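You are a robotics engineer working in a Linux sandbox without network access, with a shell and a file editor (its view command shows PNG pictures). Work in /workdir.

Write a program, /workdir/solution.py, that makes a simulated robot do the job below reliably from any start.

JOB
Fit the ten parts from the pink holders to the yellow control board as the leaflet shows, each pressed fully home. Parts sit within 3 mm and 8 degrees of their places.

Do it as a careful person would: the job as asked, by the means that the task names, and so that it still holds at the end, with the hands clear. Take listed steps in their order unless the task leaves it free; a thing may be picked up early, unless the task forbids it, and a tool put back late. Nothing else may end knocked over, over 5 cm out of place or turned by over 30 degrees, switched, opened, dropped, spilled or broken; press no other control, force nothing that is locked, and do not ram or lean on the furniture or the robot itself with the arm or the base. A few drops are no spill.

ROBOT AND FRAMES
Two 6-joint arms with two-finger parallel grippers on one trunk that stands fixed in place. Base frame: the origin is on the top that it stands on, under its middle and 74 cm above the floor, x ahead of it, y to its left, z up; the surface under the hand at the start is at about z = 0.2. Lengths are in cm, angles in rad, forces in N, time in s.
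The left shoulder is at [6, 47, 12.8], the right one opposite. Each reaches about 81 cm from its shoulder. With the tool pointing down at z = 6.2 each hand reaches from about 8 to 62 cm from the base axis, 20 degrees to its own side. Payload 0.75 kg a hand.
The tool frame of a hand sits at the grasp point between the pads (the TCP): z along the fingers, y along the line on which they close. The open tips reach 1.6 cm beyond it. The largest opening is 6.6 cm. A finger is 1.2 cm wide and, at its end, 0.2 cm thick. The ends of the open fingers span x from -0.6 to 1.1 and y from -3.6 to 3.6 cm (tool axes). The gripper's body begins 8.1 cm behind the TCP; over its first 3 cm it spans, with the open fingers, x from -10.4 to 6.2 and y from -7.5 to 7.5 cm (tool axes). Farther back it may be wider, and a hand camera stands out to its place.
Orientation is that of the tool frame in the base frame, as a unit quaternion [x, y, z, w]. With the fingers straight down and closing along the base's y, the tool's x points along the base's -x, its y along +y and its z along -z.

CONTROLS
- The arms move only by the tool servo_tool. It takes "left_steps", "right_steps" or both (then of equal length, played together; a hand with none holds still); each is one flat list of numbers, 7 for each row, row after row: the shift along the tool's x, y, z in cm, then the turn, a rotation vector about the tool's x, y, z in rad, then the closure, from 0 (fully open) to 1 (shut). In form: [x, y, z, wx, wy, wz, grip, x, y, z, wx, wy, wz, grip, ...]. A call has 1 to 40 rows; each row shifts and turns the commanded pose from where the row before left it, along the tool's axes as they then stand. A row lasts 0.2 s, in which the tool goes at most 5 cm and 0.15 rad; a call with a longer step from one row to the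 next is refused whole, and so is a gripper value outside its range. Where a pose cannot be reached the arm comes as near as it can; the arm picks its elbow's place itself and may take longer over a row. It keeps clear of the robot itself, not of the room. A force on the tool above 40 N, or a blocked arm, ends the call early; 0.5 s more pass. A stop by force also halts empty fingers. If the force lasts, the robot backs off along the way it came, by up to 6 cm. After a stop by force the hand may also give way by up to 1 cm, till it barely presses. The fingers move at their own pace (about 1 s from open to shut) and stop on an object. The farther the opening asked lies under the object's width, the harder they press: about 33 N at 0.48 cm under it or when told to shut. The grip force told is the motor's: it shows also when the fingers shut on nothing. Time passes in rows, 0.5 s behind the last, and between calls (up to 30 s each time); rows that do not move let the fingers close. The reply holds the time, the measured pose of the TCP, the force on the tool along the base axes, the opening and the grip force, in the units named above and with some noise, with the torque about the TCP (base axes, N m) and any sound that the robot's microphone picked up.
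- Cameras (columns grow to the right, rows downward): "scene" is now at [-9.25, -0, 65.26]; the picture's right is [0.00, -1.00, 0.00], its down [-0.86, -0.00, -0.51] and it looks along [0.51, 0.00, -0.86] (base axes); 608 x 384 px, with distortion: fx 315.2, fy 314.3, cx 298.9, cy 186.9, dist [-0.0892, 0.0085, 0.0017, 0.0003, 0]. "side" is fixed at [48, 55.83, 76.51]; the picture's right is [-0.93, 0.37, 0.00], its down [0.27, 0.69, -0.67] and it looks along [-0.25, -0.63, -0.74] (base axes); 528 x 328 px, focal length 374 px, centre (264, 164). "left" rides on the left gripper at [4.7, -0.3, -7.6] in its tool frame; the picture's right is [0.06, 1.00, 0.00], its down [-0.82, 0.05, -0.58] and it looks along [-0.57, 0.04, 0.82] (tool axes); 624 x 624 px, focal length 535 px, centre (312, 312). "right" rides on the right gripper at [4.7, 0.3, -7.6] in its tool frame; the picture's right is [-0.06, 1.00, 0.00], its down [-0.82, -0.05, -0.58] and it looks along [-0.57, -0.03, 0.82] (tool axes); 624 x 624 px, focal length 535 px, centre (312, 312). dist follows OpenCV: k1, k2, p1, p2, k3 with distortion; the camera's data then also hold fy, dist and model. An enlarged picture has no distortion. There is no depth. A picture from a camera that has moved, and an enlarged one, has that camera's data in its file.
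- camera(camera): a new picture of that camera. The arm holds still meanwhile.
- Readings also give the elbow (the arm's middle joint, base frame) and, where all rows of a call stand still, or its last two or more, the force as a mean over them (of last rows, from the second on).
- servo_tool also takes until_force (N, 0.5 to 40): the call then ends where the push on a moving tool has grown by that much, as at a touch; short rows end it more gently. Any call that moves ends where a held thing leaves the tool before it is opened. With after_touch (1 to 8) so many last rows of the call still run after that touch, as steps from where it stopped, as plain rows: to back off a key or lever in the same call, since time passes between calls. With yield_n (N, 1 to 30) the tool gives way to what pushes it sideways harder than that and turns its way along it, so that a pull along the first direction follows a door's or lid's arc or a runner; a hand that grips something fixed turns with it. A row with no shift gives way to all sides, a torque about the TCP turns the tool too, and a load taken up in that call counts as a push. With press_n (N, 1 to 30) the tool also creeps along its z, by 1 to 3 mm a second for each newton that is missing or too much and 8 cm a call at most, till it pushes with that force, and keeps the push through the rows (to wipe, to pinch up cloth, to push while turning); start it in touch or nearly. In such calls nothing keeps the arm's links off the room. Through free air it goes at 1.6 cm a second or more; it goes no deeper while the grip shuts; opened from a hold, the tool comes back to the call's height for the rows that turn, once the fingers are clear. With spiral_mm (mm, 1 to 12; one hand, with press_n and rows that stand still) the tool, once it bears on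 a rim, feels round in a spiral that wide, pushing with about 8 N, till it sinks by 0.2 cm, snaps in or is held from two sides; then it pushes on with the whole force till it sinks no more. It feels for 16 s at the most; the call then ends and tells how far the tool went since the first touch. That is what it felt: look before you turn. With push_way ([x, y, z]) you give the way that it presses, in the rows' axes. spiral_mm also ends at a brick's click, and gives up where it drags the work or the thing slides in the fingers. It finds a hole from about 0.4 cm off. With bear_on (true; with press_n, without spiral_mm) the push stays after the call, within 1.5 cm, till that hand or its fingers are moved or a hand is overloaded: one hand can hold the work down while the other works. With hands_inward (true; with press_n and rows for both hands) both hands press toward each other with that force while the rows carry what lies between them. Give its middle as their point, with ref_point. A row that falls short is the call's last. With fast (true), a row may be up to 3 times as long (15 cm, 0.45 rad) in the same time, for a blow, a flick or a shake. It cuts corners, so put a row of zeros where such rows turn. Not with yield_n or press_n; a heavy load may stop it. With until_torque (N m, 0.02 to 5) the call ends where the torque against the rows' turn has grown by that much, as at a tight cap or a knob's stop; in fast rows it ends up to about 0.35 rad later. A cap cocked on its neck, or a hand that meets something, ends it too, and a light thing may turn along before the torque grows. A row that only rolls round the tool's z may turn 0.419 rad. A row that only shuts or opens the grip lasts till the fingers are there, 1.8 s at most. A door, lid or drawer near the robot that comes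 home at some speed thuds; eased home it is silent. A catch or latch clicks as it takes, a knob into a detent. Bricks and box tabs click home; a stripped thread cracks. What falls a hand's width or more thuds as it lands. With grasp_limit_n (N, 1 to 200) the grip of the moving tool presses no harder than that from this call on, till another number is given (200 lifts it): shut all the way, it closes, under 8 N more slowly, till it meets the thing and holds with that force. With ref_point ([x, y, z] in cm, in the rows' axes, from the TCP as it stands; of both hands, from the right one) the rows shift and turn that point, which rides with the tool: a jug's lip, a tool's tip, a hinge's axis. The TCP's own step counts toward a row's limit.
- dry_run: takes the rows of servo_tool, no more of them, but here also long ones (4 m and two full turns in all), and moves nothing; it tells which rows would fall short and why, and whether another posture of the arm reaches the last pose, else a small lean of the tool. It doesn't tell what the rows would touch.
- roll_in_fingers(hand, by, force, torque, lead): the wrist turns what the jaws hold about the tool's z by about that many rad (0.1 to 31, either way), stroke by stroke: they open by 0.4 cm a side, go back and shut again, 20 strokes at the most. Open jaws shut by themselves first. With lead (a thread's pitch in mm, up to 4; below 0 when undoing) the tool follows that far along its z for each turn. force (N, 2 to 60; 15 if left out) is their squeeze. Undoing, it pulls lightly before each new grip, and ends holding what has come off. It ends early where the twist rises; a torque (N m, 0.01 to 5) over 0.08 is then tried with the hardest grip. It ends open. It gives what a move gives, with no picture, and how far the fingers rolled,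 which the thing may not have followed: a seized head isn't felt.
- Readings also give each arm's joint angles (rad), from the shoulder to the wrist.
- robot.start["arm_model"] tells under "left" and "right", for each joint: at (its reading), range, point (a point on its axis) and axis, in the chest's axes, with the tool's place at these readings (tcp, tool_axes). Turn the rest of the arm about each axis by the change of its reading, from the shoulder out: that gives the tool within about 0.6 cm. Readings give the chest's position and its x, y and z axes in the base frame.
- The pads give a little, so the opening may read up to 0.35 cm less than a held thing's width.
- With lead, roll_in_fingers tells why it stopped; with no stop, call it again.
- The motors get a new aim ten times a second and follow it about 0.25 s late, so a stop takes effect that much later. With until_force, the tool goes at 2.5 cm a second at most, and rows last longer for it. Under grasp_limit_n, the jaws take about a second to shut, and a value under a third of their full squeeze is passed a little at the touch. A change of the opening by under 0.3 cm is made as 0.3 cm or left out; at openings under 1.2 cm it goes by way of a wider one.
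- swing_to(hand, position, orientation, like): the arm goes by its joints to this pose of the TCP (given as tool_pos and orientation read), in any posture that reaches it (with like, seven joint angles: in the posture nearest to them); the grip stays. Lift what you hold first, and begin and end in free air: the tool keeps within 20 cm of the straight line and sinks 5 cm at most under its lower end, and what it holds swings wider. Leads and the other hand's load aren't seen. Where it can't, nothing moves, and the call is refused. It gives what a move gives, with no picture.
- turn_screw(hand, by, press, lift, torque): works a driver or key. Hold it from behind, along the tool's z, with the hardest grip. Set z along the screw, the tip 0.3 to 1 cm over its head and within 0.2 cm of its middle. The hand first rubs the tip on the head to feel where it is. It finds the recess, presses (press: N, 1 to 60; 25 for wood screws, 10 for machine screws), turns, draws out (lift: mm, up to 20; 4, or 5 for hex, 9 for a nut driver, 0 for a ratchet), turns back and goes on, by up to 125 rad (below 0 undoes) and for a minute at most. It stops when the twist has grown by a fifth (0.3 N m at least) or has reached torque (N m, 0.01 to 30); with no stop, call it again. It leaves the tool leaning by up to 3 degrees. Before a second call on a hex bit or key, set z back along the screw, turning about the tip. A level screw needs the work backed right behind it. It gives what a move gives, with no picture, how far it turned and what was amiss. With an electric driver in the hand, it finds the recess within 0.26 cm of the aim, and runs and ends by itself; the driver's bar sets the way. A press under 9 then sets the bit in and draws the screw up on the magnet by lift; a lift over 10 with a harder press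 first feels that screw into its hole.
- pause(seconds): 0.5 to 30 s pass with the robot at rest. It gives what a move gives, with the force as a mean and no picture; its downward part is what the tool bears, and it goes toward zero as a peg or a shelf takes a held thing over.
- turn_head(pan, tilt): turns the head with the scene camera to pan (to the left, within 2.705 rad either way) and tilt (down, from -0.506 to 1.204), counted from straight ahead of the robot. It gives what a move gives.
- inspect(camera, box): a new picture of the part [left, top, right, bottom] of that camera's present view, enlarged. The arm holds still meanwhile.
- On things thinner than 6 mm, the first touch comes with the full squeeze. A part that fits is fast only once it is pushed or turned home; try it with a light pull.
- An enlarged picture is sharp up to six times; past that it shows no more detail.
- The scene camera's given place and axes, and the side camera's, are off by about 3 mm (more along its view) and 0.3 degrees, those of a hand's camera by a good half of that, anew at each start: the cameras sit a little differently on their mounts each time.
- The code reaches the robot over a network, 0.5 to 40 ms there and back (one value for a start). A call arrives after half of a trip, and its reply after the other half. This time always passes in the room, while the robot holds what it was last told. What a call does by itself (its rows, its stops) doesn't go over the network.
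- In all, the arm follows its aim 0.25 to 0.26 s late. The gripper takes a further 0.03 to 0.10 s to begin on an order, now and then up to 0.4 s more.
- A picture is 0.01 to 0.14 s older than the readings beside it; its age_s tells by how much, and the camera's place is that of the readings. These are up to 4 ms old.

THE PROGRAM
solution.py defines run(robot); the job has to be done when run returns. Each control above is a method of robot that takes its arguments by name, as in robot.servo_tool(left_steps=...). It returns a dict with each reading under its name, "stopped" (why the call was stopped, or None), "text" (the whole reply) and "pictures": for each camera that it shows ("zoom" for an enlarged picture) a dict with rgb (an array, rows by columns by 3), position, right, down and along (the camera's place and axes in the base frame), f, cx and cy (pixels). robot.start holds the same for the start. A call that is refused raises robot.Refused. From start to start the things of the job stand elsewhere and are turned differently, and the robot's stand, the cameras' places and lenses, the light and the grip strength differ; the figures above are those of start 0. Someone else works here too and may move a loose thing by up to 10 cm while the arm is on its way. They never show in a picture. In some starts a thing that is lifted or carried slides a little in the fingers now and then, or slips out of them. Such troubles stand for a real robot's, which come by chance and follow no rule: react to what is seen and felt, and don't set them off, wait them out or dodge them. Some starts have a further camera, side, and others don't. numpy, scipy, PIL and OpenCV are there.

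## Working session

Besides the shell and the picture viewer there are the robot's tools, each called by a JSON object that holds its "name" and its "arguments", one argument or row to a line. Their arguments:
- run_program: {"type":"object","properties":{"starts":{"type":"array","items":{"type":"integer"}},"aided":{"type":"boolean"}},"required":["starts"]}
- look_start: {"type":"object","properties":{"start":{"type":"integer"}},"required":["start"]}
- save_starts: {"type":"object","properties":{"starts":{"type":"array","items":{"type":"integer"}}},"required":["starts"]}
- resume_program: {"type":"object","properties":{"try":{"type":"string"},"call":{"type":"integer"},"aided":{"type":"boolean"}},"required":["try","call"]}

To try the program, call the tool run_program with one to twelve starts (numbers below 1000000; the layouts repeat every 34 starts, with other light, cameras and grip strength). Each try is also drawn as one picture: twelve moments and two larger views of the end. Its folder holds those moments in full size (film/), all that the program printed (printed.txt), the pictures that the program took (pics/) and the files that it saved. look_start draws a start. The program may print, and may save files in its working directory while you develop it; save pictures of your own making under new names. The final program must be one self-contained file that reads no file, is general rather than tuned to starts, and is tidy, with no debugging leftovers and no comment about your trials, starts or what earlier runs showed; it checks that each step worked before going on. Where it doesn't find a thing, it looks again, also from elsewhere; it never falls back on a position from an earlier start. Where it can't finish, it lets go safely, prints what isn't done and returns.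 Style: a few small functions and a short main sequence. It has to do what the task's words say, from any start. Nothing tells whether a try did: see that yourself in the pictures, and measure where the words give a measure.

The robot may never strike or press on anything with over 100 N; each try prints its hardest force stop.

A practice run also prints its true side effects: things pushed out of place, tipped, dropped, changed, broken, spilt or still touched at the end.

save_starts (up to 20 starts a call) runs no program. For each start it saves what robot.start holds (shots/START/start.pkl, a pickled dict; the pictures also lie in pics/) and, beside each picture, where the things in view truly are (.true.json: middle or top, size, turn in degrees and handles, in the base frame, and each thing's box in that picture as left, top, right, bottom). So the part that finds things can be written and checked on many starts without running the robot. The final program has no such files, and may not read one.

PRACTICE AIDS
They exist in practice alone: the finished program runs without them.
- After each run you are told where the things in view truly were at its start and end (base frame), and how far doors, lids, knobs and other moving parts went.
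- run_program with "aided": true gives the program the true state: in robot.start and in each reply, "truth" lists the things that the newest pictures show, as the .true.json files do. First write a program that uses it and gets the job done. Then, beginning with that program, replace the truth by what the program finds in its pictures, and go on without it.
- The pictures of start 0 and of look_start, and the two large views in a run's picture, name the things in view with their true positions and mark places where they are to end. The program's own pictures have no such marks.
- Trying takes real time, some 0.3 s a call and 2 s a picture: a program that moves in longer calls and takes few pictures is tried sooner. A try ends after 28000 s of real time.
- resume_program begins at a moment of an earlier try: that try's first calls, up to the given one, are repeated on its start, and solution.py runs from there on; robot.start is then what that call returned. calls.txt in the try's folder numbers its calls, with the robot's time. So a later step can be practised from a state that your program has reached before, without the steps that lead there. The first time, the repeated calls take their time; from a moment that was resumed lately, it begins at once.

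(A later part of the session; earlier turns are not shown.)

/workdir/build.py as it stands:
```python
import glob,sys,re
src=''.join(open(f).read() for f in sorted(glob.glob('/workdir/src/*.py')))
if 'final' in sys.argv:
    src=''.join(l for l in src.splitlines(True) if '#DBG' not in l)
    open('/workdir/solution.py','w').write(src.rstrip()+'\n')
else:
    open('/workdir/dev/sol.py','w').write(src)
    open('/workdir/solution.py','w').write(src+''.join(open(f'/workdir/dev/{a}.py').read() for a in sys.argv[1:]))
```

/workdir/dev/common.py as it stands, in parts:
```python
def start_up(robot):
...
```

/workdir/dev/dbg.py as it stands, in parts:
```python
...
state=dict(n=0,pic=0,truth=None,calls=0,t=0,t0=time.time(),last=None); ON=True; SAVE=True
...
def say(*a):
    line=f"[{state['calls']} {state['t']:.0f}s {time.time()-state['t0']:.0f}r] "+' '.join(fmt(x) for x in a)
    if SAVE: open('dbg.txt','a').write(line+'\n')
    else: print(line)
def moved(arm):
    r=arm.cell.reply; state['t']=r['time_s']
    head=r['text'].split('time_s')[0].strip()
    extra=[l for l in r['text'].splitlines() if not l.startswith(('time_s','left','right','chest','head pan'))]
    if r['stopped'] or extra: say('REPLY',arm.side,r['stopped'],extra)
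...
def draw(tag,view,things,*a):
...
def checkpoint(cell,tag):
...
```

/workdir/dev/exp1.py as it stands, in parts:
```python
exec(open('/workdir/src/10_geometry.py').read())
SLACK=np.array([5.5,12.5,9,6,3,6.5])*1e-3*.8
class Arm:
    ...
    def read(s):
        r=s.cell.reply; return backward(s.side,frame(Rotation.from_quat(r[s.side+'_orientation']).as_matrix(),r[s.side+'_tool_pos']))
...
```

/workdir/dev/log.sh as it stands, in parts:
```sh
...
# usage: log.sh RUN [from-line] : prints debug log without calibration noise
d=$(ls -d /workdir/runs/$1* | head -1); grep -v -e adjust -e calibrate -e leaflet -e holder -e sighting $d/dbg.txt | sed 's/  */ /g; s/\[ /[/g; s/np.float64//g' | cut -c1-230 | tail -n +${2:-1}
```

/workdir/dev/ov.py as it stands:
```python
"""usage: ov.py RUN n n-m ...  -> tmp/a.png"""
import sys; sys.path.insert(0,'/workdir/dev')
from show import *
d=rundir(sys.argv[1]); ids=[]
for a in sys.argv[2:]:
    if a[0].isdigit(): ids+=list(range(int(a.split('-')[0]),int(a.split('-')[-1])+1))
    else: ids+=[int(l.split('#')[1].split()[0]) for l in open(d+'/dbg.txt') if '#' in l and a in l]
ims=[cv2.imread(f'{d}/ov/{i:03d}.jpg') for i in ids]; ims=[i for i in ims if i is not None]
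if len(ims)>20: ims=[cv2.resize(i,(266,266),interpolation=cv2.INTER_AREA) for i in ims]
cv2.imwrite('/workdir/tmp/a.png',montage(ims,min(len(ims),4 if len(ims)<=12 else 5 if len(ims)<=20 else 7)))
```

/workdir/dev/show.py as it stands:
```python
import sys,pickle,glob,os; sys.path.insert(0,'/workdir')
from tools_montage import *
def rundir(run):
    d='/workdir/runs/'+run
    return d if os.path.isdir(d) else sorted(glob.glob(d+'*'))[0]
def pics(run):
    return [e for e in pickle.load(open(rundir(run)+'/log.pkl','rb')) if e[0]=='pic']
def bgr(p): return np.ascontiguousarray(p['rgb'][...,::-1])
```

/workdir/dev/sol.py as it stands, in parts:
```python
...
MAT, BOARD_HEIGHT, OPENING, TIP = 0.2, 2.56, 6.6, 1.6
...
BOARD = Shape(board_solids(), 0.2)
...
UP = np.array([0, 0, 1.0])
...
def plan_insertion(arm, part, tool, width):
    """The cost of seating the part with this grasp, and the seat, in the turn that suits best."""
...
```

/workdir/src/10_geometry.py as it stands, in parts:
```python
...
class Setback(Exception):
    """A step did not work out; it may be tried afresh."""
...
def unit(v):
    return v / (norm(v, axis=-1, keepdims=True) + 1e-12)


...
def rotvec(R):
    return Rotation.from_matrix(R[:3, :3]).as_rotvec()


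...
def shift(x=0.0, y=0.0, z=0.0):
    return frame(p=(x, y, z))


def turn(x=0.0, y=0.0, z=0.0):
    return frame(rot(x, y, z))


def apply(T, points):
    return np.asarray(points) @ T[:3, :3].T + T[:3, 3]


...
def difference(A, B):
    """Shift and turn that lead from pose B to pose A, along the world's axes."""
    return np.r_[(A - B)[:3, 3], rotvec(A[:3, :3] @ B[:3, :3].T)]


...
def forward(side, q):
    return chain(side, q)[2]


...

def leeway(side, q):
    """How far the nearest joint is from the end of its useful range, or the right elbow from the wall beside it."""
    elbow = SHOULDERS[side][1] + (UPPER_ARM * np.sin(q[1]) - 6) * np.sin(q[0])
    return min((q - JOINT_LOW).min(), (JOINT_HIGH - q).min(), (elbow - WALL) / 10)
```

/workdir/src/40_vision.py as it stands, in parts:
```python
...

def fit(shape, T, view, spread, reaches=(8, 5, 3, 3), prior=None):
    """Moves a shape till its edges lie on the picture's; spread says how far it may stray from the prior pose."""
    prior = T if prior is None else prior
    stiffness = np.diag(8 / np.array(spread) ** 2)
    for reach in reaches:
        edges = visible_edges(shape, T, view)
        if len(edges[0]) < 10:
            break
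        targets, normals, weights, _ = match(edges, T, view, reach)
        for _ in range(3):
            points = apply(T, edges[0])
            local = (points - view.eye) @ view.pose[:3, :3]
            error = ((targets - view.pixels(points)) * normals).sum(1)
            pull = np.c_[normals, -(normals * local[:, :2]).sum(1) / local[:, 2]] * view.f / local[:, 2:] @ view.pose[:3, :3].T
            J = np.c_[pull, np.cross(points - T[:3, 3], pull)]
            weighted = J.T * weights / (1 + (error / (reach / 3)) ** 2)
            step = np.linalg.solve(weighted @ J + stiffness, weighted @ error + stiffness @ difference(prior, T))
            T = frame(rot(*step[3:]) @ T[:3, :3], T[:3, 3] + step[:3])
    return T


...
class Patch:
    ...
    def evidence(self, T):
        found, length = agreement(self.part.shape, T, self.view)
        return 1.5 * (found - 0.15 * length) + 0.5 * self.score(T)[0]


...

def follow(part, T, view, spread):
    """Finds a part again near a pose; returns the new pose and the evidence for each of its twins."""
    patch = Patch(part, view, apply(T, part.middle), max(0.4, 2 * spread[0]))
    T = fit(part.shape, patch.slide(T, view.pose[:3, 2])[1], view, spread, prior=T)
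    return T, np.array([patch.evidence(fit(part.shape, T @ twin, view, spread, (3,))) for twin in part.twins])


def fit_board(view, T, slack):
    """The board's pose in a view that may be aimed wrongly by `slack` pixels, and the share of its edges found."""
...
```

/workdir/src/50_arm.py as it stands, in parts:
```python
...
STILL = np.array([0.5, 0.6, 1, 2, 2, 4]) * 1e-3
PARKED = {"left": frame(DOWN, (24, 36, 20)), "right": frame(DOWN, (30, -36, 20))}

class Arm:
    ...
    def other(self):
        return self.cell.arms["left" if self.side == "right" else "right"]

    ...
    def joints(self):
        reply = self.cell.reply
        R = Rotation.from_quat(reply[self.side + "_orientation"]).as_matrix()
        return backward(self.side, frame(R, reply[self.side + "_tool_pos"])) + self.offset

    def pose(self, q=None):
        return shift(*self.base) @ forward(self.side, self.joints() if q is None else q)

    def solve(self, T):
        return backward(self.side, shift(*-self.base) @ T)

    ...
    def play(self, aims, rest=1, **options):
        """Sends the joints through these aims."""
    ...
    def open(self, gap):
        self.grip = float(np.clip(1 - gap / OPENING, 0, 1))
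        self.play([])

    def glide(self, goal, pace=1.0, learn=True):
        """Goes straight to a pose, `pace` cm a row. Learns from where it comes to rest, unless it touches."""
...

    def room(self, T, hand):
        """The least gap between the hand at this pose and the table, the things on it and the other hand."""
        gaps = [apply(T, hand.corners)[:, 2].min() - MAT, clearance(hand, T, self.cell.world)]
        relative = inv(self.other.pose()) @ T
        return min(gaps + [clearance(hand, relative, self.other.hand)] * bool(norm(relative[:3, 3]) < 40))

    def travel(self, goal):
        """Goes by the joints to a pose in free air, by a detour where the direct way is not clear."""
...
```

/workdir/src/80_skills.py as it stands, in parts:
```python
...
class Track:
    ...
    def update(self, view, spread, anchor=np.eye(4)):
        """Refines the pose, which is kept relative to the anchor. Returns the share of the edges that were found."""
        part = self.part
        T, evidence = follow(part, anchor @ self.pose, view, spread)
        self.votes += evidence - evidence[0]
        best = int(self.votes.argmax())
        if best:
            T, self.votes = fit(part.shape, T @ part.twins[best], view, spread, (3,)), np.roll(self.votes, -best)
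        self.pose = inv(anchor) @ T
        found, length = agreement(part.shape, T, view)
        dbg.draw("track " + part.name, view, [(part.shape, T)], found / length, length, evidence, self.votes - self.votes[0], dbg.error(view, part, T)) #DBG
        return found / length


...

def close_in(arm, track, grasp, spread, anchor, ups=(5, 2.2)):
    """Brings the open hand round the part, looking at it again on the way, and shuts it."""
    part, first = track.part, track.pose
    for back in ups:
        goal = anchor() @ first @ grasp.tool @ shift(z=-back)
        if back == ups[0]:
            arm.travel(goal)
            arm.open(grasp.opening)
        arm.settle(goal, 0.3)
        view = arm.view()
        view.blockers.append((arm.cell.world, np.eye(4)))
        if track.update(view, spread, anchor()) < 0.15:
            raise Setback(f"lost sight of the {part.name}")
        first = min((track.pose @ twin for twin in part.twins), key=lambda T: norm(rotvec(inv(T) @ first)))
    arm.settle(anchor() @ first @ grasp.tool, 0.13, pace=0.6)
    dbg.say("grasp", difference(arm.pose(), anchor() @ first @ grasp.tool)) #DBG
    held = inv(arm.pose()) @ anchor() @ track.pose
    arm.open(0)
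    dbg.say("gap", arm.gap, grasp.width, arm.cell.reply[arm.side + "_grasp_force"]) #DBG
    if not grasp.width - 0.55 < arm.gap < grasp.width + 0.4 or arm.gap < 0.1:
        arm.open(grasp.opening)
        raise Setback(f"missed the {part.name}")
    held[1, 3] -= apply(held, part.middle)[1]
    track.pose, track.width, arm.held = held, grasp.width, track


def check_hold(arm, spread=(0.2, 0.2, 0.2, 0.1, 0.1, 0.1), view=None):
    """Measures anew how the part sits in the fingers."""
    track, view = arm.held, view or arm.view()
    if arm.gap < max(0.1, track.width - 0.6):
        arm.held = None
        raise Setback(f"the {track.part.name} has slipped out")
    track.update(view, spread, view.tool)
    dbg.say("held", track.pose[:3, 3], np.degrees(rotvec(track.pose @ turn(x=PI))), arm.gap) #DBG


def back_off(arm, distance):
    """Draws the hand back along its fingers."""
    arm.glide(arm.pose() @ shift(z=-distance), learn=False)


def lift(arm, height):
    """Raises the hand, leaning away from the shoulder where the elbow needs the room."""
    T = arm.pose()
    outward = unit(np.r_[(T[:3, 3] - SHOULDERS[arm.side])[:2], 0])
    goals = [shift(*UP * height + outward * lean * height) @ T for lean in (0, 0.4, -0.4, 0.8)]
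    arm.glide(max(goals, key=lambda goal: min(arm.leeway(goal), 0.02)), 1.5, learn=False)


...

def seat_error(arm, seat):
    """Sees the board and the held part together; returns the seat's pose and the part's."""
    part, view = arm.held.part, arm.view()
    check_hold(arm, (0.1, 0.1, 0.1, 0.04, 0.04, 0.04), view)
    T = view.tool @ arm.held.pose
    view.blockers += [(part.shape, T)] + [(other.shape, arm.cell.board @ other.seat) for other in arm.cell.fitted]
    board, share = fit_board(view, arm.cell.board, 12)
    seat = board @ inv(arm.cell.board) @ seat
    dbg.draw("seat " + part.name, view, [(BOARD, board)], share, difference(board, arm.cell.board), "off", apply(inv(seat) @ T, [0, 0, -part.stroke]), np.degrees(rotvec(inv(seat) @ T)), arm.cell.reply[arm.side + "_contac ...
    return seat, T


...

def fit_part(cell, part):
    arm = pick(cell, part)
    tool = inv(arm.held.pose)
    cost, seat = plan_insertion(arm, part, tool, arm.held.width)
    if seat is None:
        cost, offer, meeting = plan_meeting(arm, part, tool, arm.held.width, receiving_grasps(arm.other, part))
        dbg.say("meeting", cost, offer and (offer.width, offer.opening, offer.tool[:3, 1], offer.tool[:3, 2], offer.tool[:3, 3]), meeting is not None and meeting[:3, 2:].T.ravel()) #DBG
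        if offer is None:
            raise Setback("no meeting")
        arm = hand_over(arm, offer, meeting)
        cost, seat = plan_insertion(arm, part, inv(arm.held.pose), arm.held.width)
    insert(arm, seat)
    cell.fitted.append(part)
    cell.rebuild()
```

View /workdir/tmp/a.png

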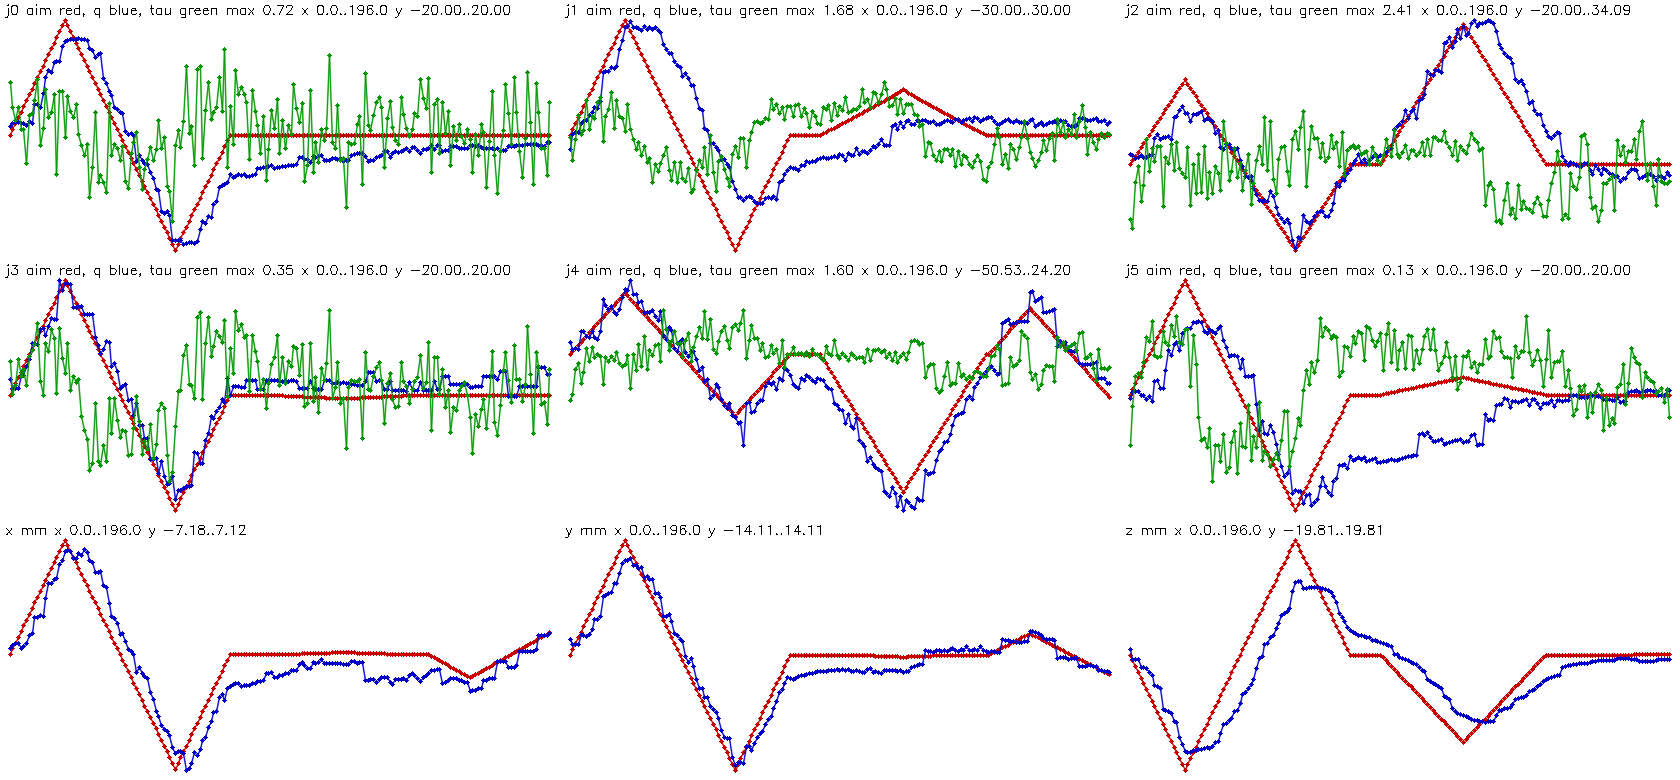

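```bash
cd /workdir; for s in 1 3; do grep -e ' seat ' -e TEXT -e REPLY -e SEATED runs/016_start$s/dbg.txt | sed 's/  */ /g; s/\[ /[/g; s/np.float64//g; s/\] \(#[0-9]* seat [a-z]* [a-z]* *[0-9.]*\) \[[^]]*\]/] \1/' | cut -c1-200 | grep -B1 -A3 -e REPLY | grep -v TEXT; done; python3 dev/ov.py 016_start0 40 41 44 70 74 116 117 144 145 148 179 183
```

```text
[170 204s 162r] #58 seat controller card 0.43 off [-0. 0.04 0.4 ] [0.14 -0.75 -0.62] [-5.3, -7.0, -1.6]
[171 212s 170r] REPLY right stopped in row 10 (right hand): it sank and bears again, or is held from two sides; the commanded pose is now the measured one ['the right tool went since the first touch: 
[172 212s 171r] #60 seat controller card 0.45 off [0.05 -0.02 -0.85] [-1.16 -0.69 -1.01] [-0.4, 0.3, 0.0]
--
[264 332s 282r] #88 seat green plug 0.48 off [0.15 -0.06 0.3 ] [0.02 -0.61 -1.18] [-2.5, -7.3, -3.1]
[269 353s 301r] REPLY right None ['the right tool went since the first touch: [0.19, 0.04, -0.23]']
[270 353s 302r] #90 seat green plug 0.52 off [0.21 0.1 -0.03] [1.81 -2.79 -1.15] [7.4, 15.3, 9.3]
[271 357s 305r] REPLY right None ['heard: snap']
[272 357s 306r] #92 seat green plug 0.54 off [0.24 0.19 -0.61] [2.61 -4.22 -1.13] [0.6, -3.7, 34.1]
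[275 360s 309r] SEATED green plug [0.18 0.19 0.14 0.07 -0.08 -0.01]
[224 335s 256r] #74 seat controller card 0.48 off [0. -0.05 0.19] [-0.47 -0.54 -0.26] [1.2, 0.2, -1.4]
[225 348s 269r] REPLY right stopped in row 10 (right hand): it sank and bears again, or is held from two sides; the commanded pose is now the measured one ['the right tool went since the first touch: 
[226 348s 269r] #76 seat controller card 0.48 off [0.03 0.04 -0.82] [0.99 -0.37 -0.17] [1.2, 0.7, 0.1]
--
[340 498s 391r] #117 seat knob 0.40 off [-0.06 -0.02 0.32] [0.1 0.22 -0.09] [0.6, 1.6, 2.4]
[341 502s 395r] REPLY right stopped in row 10 (right hand): it sank and bears again, or is held from two sides; the commanded pose is now the measured one ['the right tool went since the first touch: 
[342 502s 396r] #119 seat knob 0.39 off [-0.17 0.17 -1.24] [1.59 1.73 0.04] [-1.5, -4.0, -1.7]
```

View /workdir/tmp/a.png

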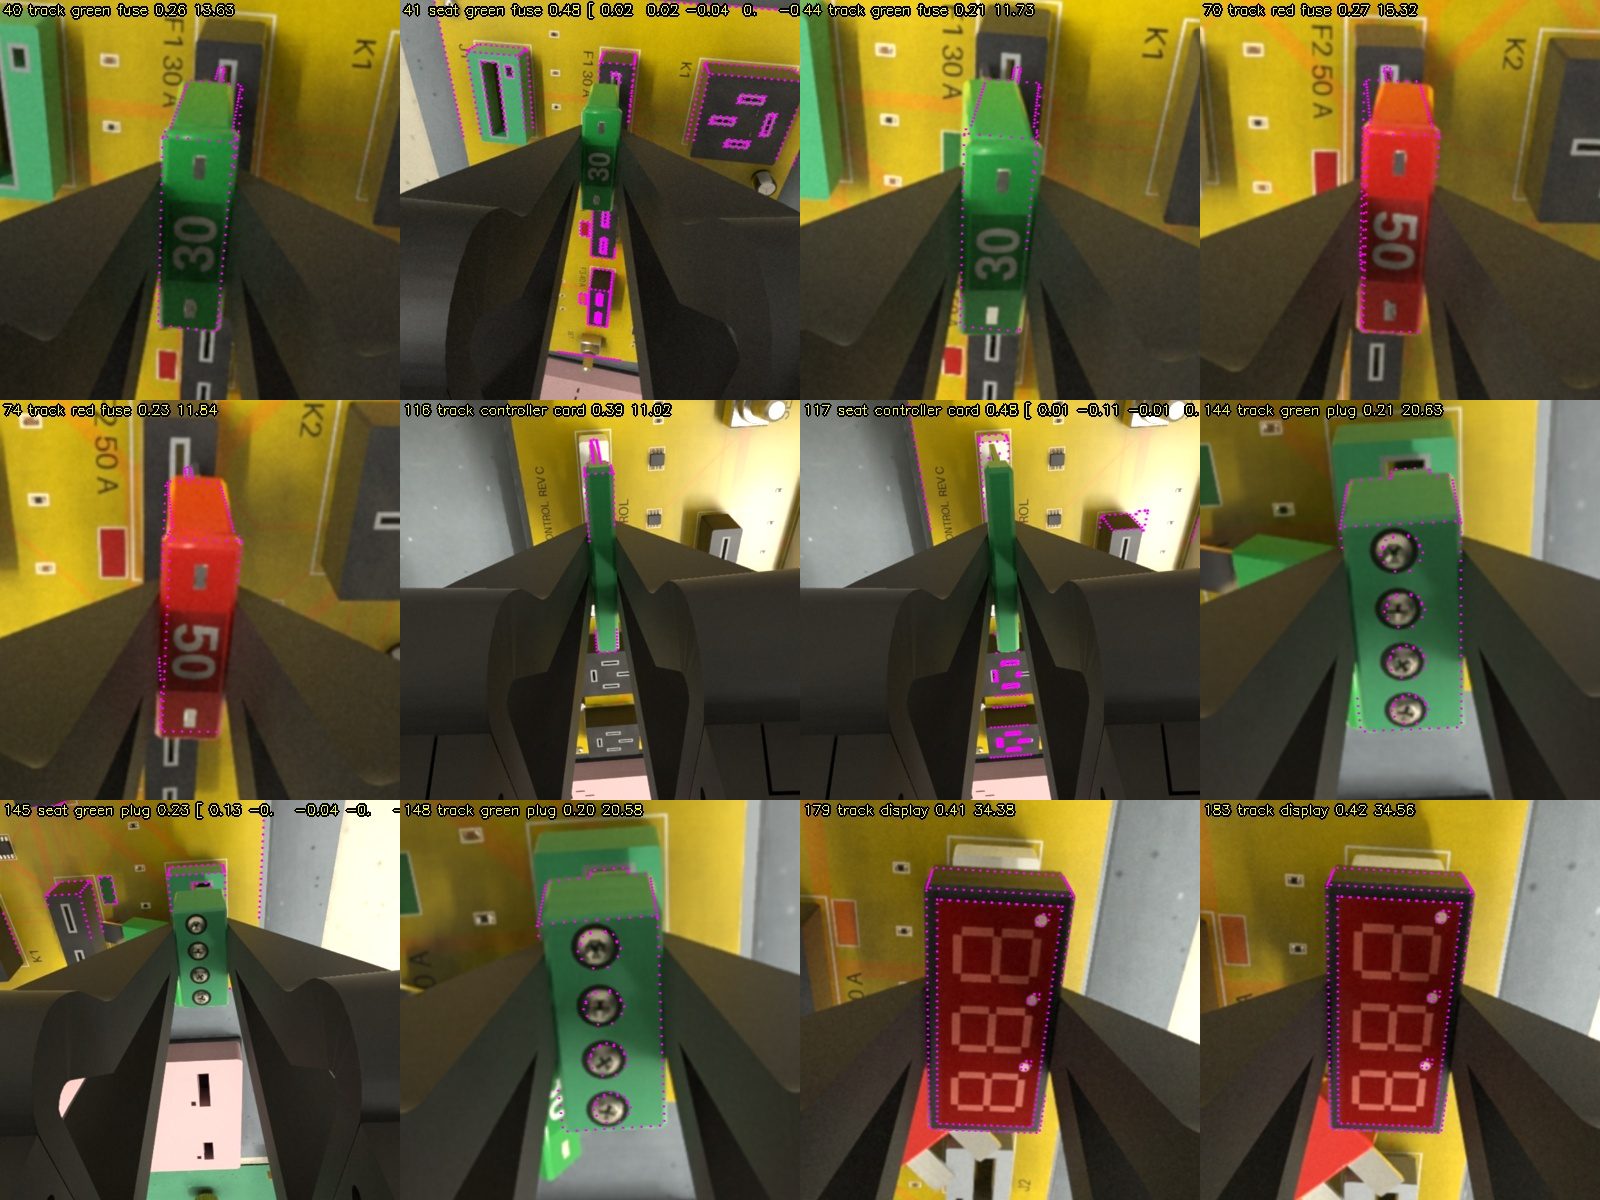

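```bash
cd /workdir
python3 - <<'E'
p='src/40_vision.py'; s=open(p).read()
s=s.replace('''def fit(shape, T, view, spread, reaches=(8, 5, 3, 3), prior=None):
    """Moves a shape till its edges lie on the picture's; spread says how far it may stray from the prior pose."""
    prior = T if prior is None else prior
    stiffness = np.diag(8 / np.array(spread) ** 2)
''','''def fit(shape, T, view, spread, reaches=(8, 5, 3, 3), prior=None, axes=np.eye(3)):
    """Moves a shape till its edges lie on the picture's.

    spread says how far it may stray from the prior pose, along and about the given axes."""
    prior, axes = T if prior is None else prior, np.kron(np.eye(2), axes)
    stiffness = axes * 8 / np.array(spread) ** 2 @ axes.T
''')
s=s.replace('''def follow(part, T, view, spread):''','''def follow(part, T, view, spread, axes=np.eye(3)):''')
s=s.replace('''view, spread, prior=T)
    return T, np.array([patch.evidence(fit(part.shape, T @ twin, view, spread, (3,))) for twin in part.twins])''','''view, spread, prior=T, axes=axes)
    return T, np.array([patch.evidence(fit(part.shape, T @ twin, view, spread, (3,), axes=axes)) for twin in part.twins])''')
open(p,'w').write(s)

p='src/10_geometry.py'; s=open(p).read()
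s=s.replace('''def leeway(side, q):''','''def jacobian(side, q, point):
    """How a point of the tool shifts and turns with each joint."""
    here = forward(side, q) @ shift(*point)
    return np.array([difference(forward(side, q + 1e-4 * step) @ shift(*point), here) for step in np.eye(6)]).T / 1e-4


def leeway(side, q):''')
open(p,'w').write(s)

p='src/50_arm.py'; s=open(p).read()
s=s.replace('''PARKED =''','''STIFFNESS = np.array([80, 80, 80, 20, 17, 10]) * 100.0
PARKED =''',1)
s=s.replace('''    def room(self, T, hand):''','''    def nudge(self, step, point):
        """Shifts a point of the tool a little. Sideways it steers by the wrist, whose joints stick the least."""
        J = jacobian(self.side, self.joints(), point)
        change = np.linalg.solve(J, [0, 0, step[2], 0, 0, 0])
        change[3:5] += np.linalg.solve(J[:2, 3:5], step[:2])
        self.play([self.aim + change])

    def push(self, force, point, rows=4):
        """Sets the joints' springs so that a point of the tool presses straight down with this force."""
        q = self.joints()
        goal = q - self.offset + self.bias - force * jacobian(self.side, q, point)[2] / STIFFNESS
        return self.play(np.linspace(self.aim, goal, rows + 1)[1:])

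    def room(self, T, hand):''')
open(p,'w').write(s)

p='src/80_skills.py'; s=open(p).read()
s=s.replace('''follow(part, anchor @ self.pose, view, spread)''','''follow(part, anchor @ self.pose, view, spread, anchor[:3, :3])''')
s=s.replace('''fit(part.shape, T @ part.twins[best], view, spread, (3,)), np''','''fit(part.shape, T @ part.twins[best], view, spread, (3,), axes=anchor[:3, :3]), np''')
s=s.replace('''    held[1, 3] -= apply(held, part.middle)[1]
''','''    held = squared(part, held)
    held[1, 3] -= apply(held, part.middle)[1]
''')
s=s.replace('''def close_in(''','''def squared(part, held):
    """The nearest pose in the fingers in which the gripped faces lie flat on the pads."""
    across = held[1, :3]
    k = np.abs(across).argmax()
    normal = unit(across * ([1, 1, 0] if part.round and k < 2 else np.eye(3)[k]))
    return held @ shift(*part.middle) @ turn(*np.cross(normal, across)) @ shift(*-part.middle)


def close_in(''')
s=s.replace("def check_hold(arm, spread=(0.2, 0.2, 0.2, 0.1, 0.1, 0.1), view=None):","def check_hold(arm, spread=(0.2, 0.2, 0.2, 0.006, 0.1, 0.006), view=None):")
s=s.replace("    track.update(view, spread, view.tool)\n","    track.pose = squared(track.part, track.pose)\n    track.update(view, spread, view.tool)\n")
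a=s.index('def seat_error'); b=s.index('def fit_part')
s=s[:a]+'''def sight_seat(arm, seat):
    """Sees the board and the held part together; returns the seat's pose and the part's pose relative to it."""
    track, view = arm.held, arm.view()
    check_hold(arm, (0.1, 0.1, 0.1, 0.006, 0.04, 0.006), view)
    T = view.tool @ track.pose
    view.blockers += [(track.part.shape, T)] + [(other.shape, arm.cell.board @ other.seat) for other in arm.cell.fitted]
    board, share = fit_board(view, arm.cell.board, 12)
    seat = board @ inv(arm.cell.board) @ seat
    dbg.draw("seat " + track.part.name, view, [(BOARD, board)], share, difference(board, arm.cell.board)[:3], "off", apply(inv(seat) @ T, track.part.tip) - track.part.tip - track.part.stroke * UP, np.degrees(rotvec(inv(seat) @ T)), arm.cell.reply[arm.side + "_contact_force"]) #DBG
    return seat, inv(seat) @ T


def misalignment(arm, seat):
    """From the socket's mouth to the held part's tip, along the world's axes."""
    part = arm.held.part
    seat, T = sight_seat(arm, seat)
    return seat[:3, :3] @ (apply(T, part.tip) - part.tip - part.stroke * UP)


def enter(arm, seat, aside):
    """Steers the tip over the socket and lets it sink. Tells whether it went in."""
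    tip = apply(arm.held.pose, arm.held.part.tip)
    for step in range(16):
        error = misalignment(arm, seat) - aside - 0.22 * UP
        if norm(error[:2]) < 0.035 + 0.003 * step and abs(error[2]) < 0.12:
            break
        arm.nudge(-error * [0.8, 0.8, 1 if abs(error[2]) > 0.06 else 0], tip)
    arm.nudge(-0.55 * UP, tip)
    misalignment(arm, seat) #DBG
    arm.push(7, tip, 2)
    return misalignment(arm, seat)[2] < -0.3


def insert(arm, seat):
    track, part = arm.held, arm.held.part
    arm.travel(seat @ shift(z=part.stroke + 2.0) @ inv(track.pose))
    dbg.checkpoint(arm.cell, 'hover' + str(arm.cell.parts.index(part))) #DBG
    for aside in ((0, 0), (0.1, 0), (-0.1, 0), (0, 0.08), (0, -0.08), (0.2, 0), (-0.2, 0)):
        for height in (1.3, 0.5):
            arm.glide(sight_seat(arm, seat)[0] @ shift(z=part.stroke + height) @ inv(track.pose), 0.5)
        dbg.say("ENTER", aside) #DBG
        if enter(arm, seat, arm.pose()[:3, :2] @ aside * [1, 1, 0]):
            break
        arm.push(0, apply(track.pose, part.tip), 2)
        arm.glide(shift(z=1.0) @ arm.pose(), learn=False)
    else:
        raise Setback(f"the {part.name} does not go in")
    for force in (15, 22, 29, 36):
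        arm.push(force, apply(track.pose, part.tip))
        misalignment(arm, seat)
    arm.push(0, apply(track.pose, part.tip))
    true_seat, T = sight_seat(arm, seat)
    before = arm.pose() #DBG
    arm.open(min(OPENING, arm.gap + 1.0))
    dbg.say('opened', difference(arm.pose(), before)[:3], arm.cell.reply[arm.side + "_contact_force"]) #DBG
    arm.held = None
    back_off(arm, 4)
    view = arm.view()
    board, share = fit_board(view, arm.cell.board, 12)
    track.pose = true_seat @ T
    track.update(view, (0.2, 0.2, 0.3, 0.05, 0.05, 0.05))
    dbg.say("SEATED", part.name, difference(inv(board) @ track.pose, inv(arm.cell.board) @ seat)) #DBG
    lift(arm, 4)


'''+s[b:]
open(p,'w').write(s)
p='dev/dbg.py'; s=open(p).read()
s=s.replace("""if not l.startswith(('time_s','left','right','chest','head pan'))]""","""if not l.startswith(('time_s','left','right','chest','head pan','stops so far','stopped in'))]
    if SAVE: open('joints.txt','a').write(' '.join(map(str,[state['calls'],int(arm.side=='left'),*arm.aim,*(arm.joints()-arm.offset),*r[arm.side+'_contact_force'],*r[arm.side+'_ft_torque']]))+'\\n')""")
open(p,'w').write(s)
E
cat > dev/e_ins.py <<'E'
def run(robot):
    cell = start_up(robot)
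    arm = [a for a in cell.arms.values() if a.held][0]; part = arm.held.part
    arm.held.pose = squared(part, arm.held.pose)
    insert(arm, plan_insertion(arm, part, inv(arm.held.pose), arm.held.width)[1])
E
cat > dev/seat.sh <<'E'
#!/bin/bash
d=$(ls -d /workdir/runs/$1* | head -1); grep -e ' seat ' -e REPLY -e SEATED -e ENTER -e opened -e SETBACK $d/dbg.txt | sed 's/  */ /g; s/\[ /[/g; s/^\[\([0-9]*\) [^]]*\]/\1/' | cut -c1-170
E
chmod +x dev/seat.sh; python3 build.py common e_ins; echo /workdir/runs/016_start0/ck_hover0.pkl > dev/resume.txt
```

```text
(no output)
```

{"name": "resume_program", "arguments": {
  "try": "016_start0",
  "call": 85,
  "aided": true
}}

```text
start 0: the program ran to its end; ended at 184 s after 74 calls; force stops 3, the hardest at 61 N; side effects: none; picture: runs/019_start0/film.png
truly, at the start (base frame, cm): blue plug-in relay middle [16.7, 26.5, 1.5], turned 164.0 degrees; blue plug-in relay middle [41.0, 16.5, 1.5], turned 138.0 degrees; green controller card middle [30.3, -24.9, 3.2], turned -97.0 degrees; green blade fuse middle [39.9, 1.3, 0.6], turned -152.0 degrees; red blade fuse middle [38.0, -11.1, 0.6], turned 173.0 degrees; orange blade fuse middle [47.6, 20.1, 0.6], turned 26.0 degrees; green terminal plug middle [17.3, 19.0, 0.9], turned 148.0 degrees; grey terminal plug middle [36.4, 7.5, 0.9], turned -50.0 degrees; red display module middle [40.5, -28.4, 1.3], turned 128.0 degrees; black knob middle [32.9, -19.9, 2.8], turned 33.0 degrees; pink parts holder middle [24.9, -24.2, 1.4], turned -97.0 degrees; pink parts holder middle [28.5, 19.5, 1.1], turned -90.0 degrees; control board leaflet middle [54.9, -8.7, 13.4], turned -87.0 degrees; brass thumb nut middle [23.4, 32.2, 0.9], turned 90.0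 degrees; ferrite bar middle [30.5, 41.0, 0.7], turned -94.0 degrees; copper secondary coil middle [21.6, 41.0, 1.2], turned -86.0 degrees
truly, at the end (base frame, cm): blue plug-in relay middle [16.7, 26.5, 1.5], turned 164.0 degrees; blue plug-in relay middle [41.0, 16.5, 1.5], turned 138.0 degrees; green controller card middle [30.3, -24.9, 3.2], turned -97.0 degrees; green blade fuse middle [26.8, 5.8, 4.6], turned 90.0 degrees; red blade fuse middle [38.0, -11.1, 0.6], turned 173.0 degrees; orange blade fuse middle [47.6, 20.1, 0.6], turned 26.0 degrees; green terminal plug middle [17.3, 19.0, 0.9], turned 148.0 degrees; grey terminal plug middle [36.4, 7.5, 0.9], turned -50.0 degrees; red display module middle [40.5, -28.4, 1.3], turned 128.0 degrees; black knob middle [32.9, -19.9, 2.8], turned 33.0 degrees; pink parts holder middle [28.5, 19.5, 1.1], turned -90.0 degrees; pink parts holder middle [24.9, -24.2, 1.4], turned -97.0 degrees; brass thumb nut middle [23.4, 32.2, 0.9], turned 90.0 degrees; control board leaflet middle [54.9, -8.7, 13.4], turned -87.0 degrees; copper secondary coil middle [21.6, 41.0, 1.2], turned -86.0 degrees; ferrite bar middle [30.5, 41.0, 0.7], turned -94.0 degrees
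```

```bash
cd /workdir; dev/seat.sh 019
```

```text
87 #31 seat green fuse 0.49 [-0.01 0.01 0. ] off [0.2 0.19 2.17] [0.59 -0.97 -0.78] [2.9, -5.2, 1.2]
89 #33 seat green fuse 0.44 [-0.01 0.02 0. ] off [0.12 0.21 1.6 ] [0.65 -0.73 -0.81] [0.7, 1.1, 2.3]
90 ENTER (0, 0)
91 #35 seat green fuse 0.44 [-0.01 0.02 -0.01] off [0.19 0.09 0.61] [0.65 -0.62 -0.51] [0.4, -0.8, 2.0]
93 #37 seat green fuse 0.45 [-0.01 0.03 0.01] off [0.09 0.09 0.27] [0.48 -0.35 -0.59] [1.3, -0.5, 2.4]
95 #39 seat green fuse 0.44 [-0.04 0.02 0.01] off [-0. -0.13 0.11] [-0.22 -0.15 -0.63] [1.1, 0.3, 1.1]
97 #41 seat green fuse 0.46 [-0.05 0.02 0.01] off [-0.02 -0.12 0.09] [-0.2 -0.16 -0.58] [-1.1, 1.4, 0.1]
99 #43 seat green fuse 0.47 [-0.05 0.02 0.01] off [-0.01 -0.12 0.07] [-0.14 -0.2 -0.6 ] [-2.6, 6.2, 0.5]
101 #45 seat green fuse 0.44 [-0.03 0.03 0.01] off [0.06 -0.07 0.08] [0.04 -0.28 -0.56] [-1.2, 3.7, 0.6]
103 #47 seat green fuse 0.48 [-0.01 0.03 0.03] off [0.07 -0.03 0.17] [0.02 -0.28 -0.59] [-3.4, 5.4, 0.2]
105 #49 seat green fuse 0.45 [-0.04 0.01 0.01] off [-0.07 0.07 0.17] [0.23 0.01 -0.6 ] [1.0, -0.7, -0.2]
107 #51 seat green fuse 0.46 [-0.03 0.01 0.01] off [-0.01 0.14 0.16] [0.39 -0.04 -0.56] [1.9, -2.4, 1.2]
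109 #53 seat green fuse 0.45 [-0.02 0.02 0.02] off [0.05 0.06 0.16] [0.22 -0.11 -0.6 ] [-0.3, 0.8, 0.9]
111 #55 seat green fuse 0.46 [-0.01 0.02 0.02] off [0.11 0.03 0.16] [0.18 -0.28 -0.61] [2.1, -1.1, -0.2]
113 #57 seat green fuse 0.47 [-0.01 0.03 0.02] off [-0.01 -0.13 0.15] [-0.37 -0. -0.59] [0.0, 0.9, 0.4]
115 #59 seat green fuse 0.45 [-0.02 0.02 0.03] off [-0. -0.14 0.16] [-0.38 -0.03 -0.58] [-1.3, 2.5, -0.1]
117 #61 seat green fuse 0.47 [-0.03 -0. 0. ] off [0.13 -0.01 0.2 ] [-0.04 -0.32 -0.46] [-0.3, 0.8, -0.1]
119 #63 seat green fuse 0.46 [-0.03 0.01 0.01] off [-0.09 -0.04 0.25] [0.03 0.11 -0.43] [-1.3, 4.9, 0.5]
121 #65 seat green fuse 0.47 [-0.02 0.03 0.02] off [0.03 0.12 0.27] [0.5 -0.08 -0.32] [-1.0, 3.3, -0.3]
124 #67 seat green fuse 0.46 [-0.01 0.01 -0.01] off [-0.09 0.39 0.22] [1.1 0.16 -0.25] [0.8, -2.2, 1.5]
126 #69 seat green fuse 0.46 [-0.04 0.02 -0. ] off [-0.05 0.26 -0.03] [0.51 0.1 -0.44] [0.0, -1.0, 17.9]
129 #71 seat green fuse 0.46 [-0.03 0.02 0.04] off [0.15 0.03 0.53] [-0.26 -0.36 -0.46] [0.8, -0.4, 0.3]
131 #73 seat green fuse 0.45 [-0.01 0.02 0.03] off [0.25 -0.13 0.99] [-0.23 -0.5 -0.3 ] [0.8, -2.0, 0.3]
132 ENTER (0.1, 0)
133 #75 seat green fuse 0.46 [-0. 0.01 0.02] off [0.18 -0.02 0.67] [0.1 -0.29 -0.28] [0.0, 0.9, 2.4]
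135 #77 seat green fuse 0.45 [-0.02 -0. 0.01] off [-0.08 0. 0.27] [0.12 0.26 -0.2 ] [-0.5, -0.4, 2.5]
137 #79 seat green fuse 0.46 [-0.01 0.01 0.01] off [-0.01 -0.03 0.2 ] [0.24 0.14 -0.16] [0.6, -1.0, 1.8]
139 #81 seat green fuse 0.44 [-0.01 0.01 0.01] off [-0.01 -0.04 0.17] [0.3 0.11 -0.16] [-0.1, -0.4, 2.0]
141 #83 seat green fuse 0.45 [-0.02 0.03 0.02] off [0.01 -0.08 0.13] [0.14 0.03 -0.15] [-0.1, -1.5, 0.8]
143 #85 seat green fuse 0.47 [-0.01 0.03 0.02] off [0.02 -0.04 -0.15] [0.37 0.02 -0.1 ] [0.6, -0.5, 3.4]
145 #87 seat green fuse 0.46 [-0.01 0.02 0.02] off [0.06 -0.05 -0.72] [0.46 -0.32 -0.07] [3.4, -4.5, 13.9]
146 REPLY left None ['heard: snap']
147 #89 seat green fuse 0.44 [-0.01 -0. -0.04] off [0.01 -0.02 -1.49] [-0.89 -0.58 0.03] [2.6, -6.9, 36.5]
148 REPLY left stopped in row 3 (left hand): the force on the tool passed its limit at 42 N (the readings are from after the stop); the commanded pose is now the measured
149 #91 seat green fuse 0.43 [-0.01 0.01 -0. ] off [0.01 -0. -1.49] [-0.76 -0.63 0.02] [-1.0, 2.7, 0.1]
150 REPLY left stopped in row 4 (left hand): the force on the tool passed its limit at 44 N (the readings are from after the stop); the commanded pose is now the measured
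151 #93 seat green fuse 0.44 [-0.02 0. 0.02] off [0.01 0.02 -1.6 ] [-2.19 -0.57 -0. ] [-2.2, 3.1, -0.1]
152 REPLY left stopped in row 4 (left hand): the force on the tool passed its limit at 61 N (the readings are from after the stop); the commanded pose is now the measured
153 #95 seat green fuse 0.41 [0. 0.02 0.04] off [-0.02 -0.16 -2.21] [-5.66 0.38 -1.36] [-0.7, 0.6, 5.5]
155 #97 seat green fuse 0.39 [-0.03 0.02 0.01] off [0.01 -0.1 -2.16] [-6.61 -0.42 -0.54] [-0.3, 1.1, -5.7]
156 opened [-0.24 0.02 0.13] [0.4, -0.3, -3.7]
158 SEATED green fuse [-0. -0.15 -0.48 0.11 0.02 -0.02]
```

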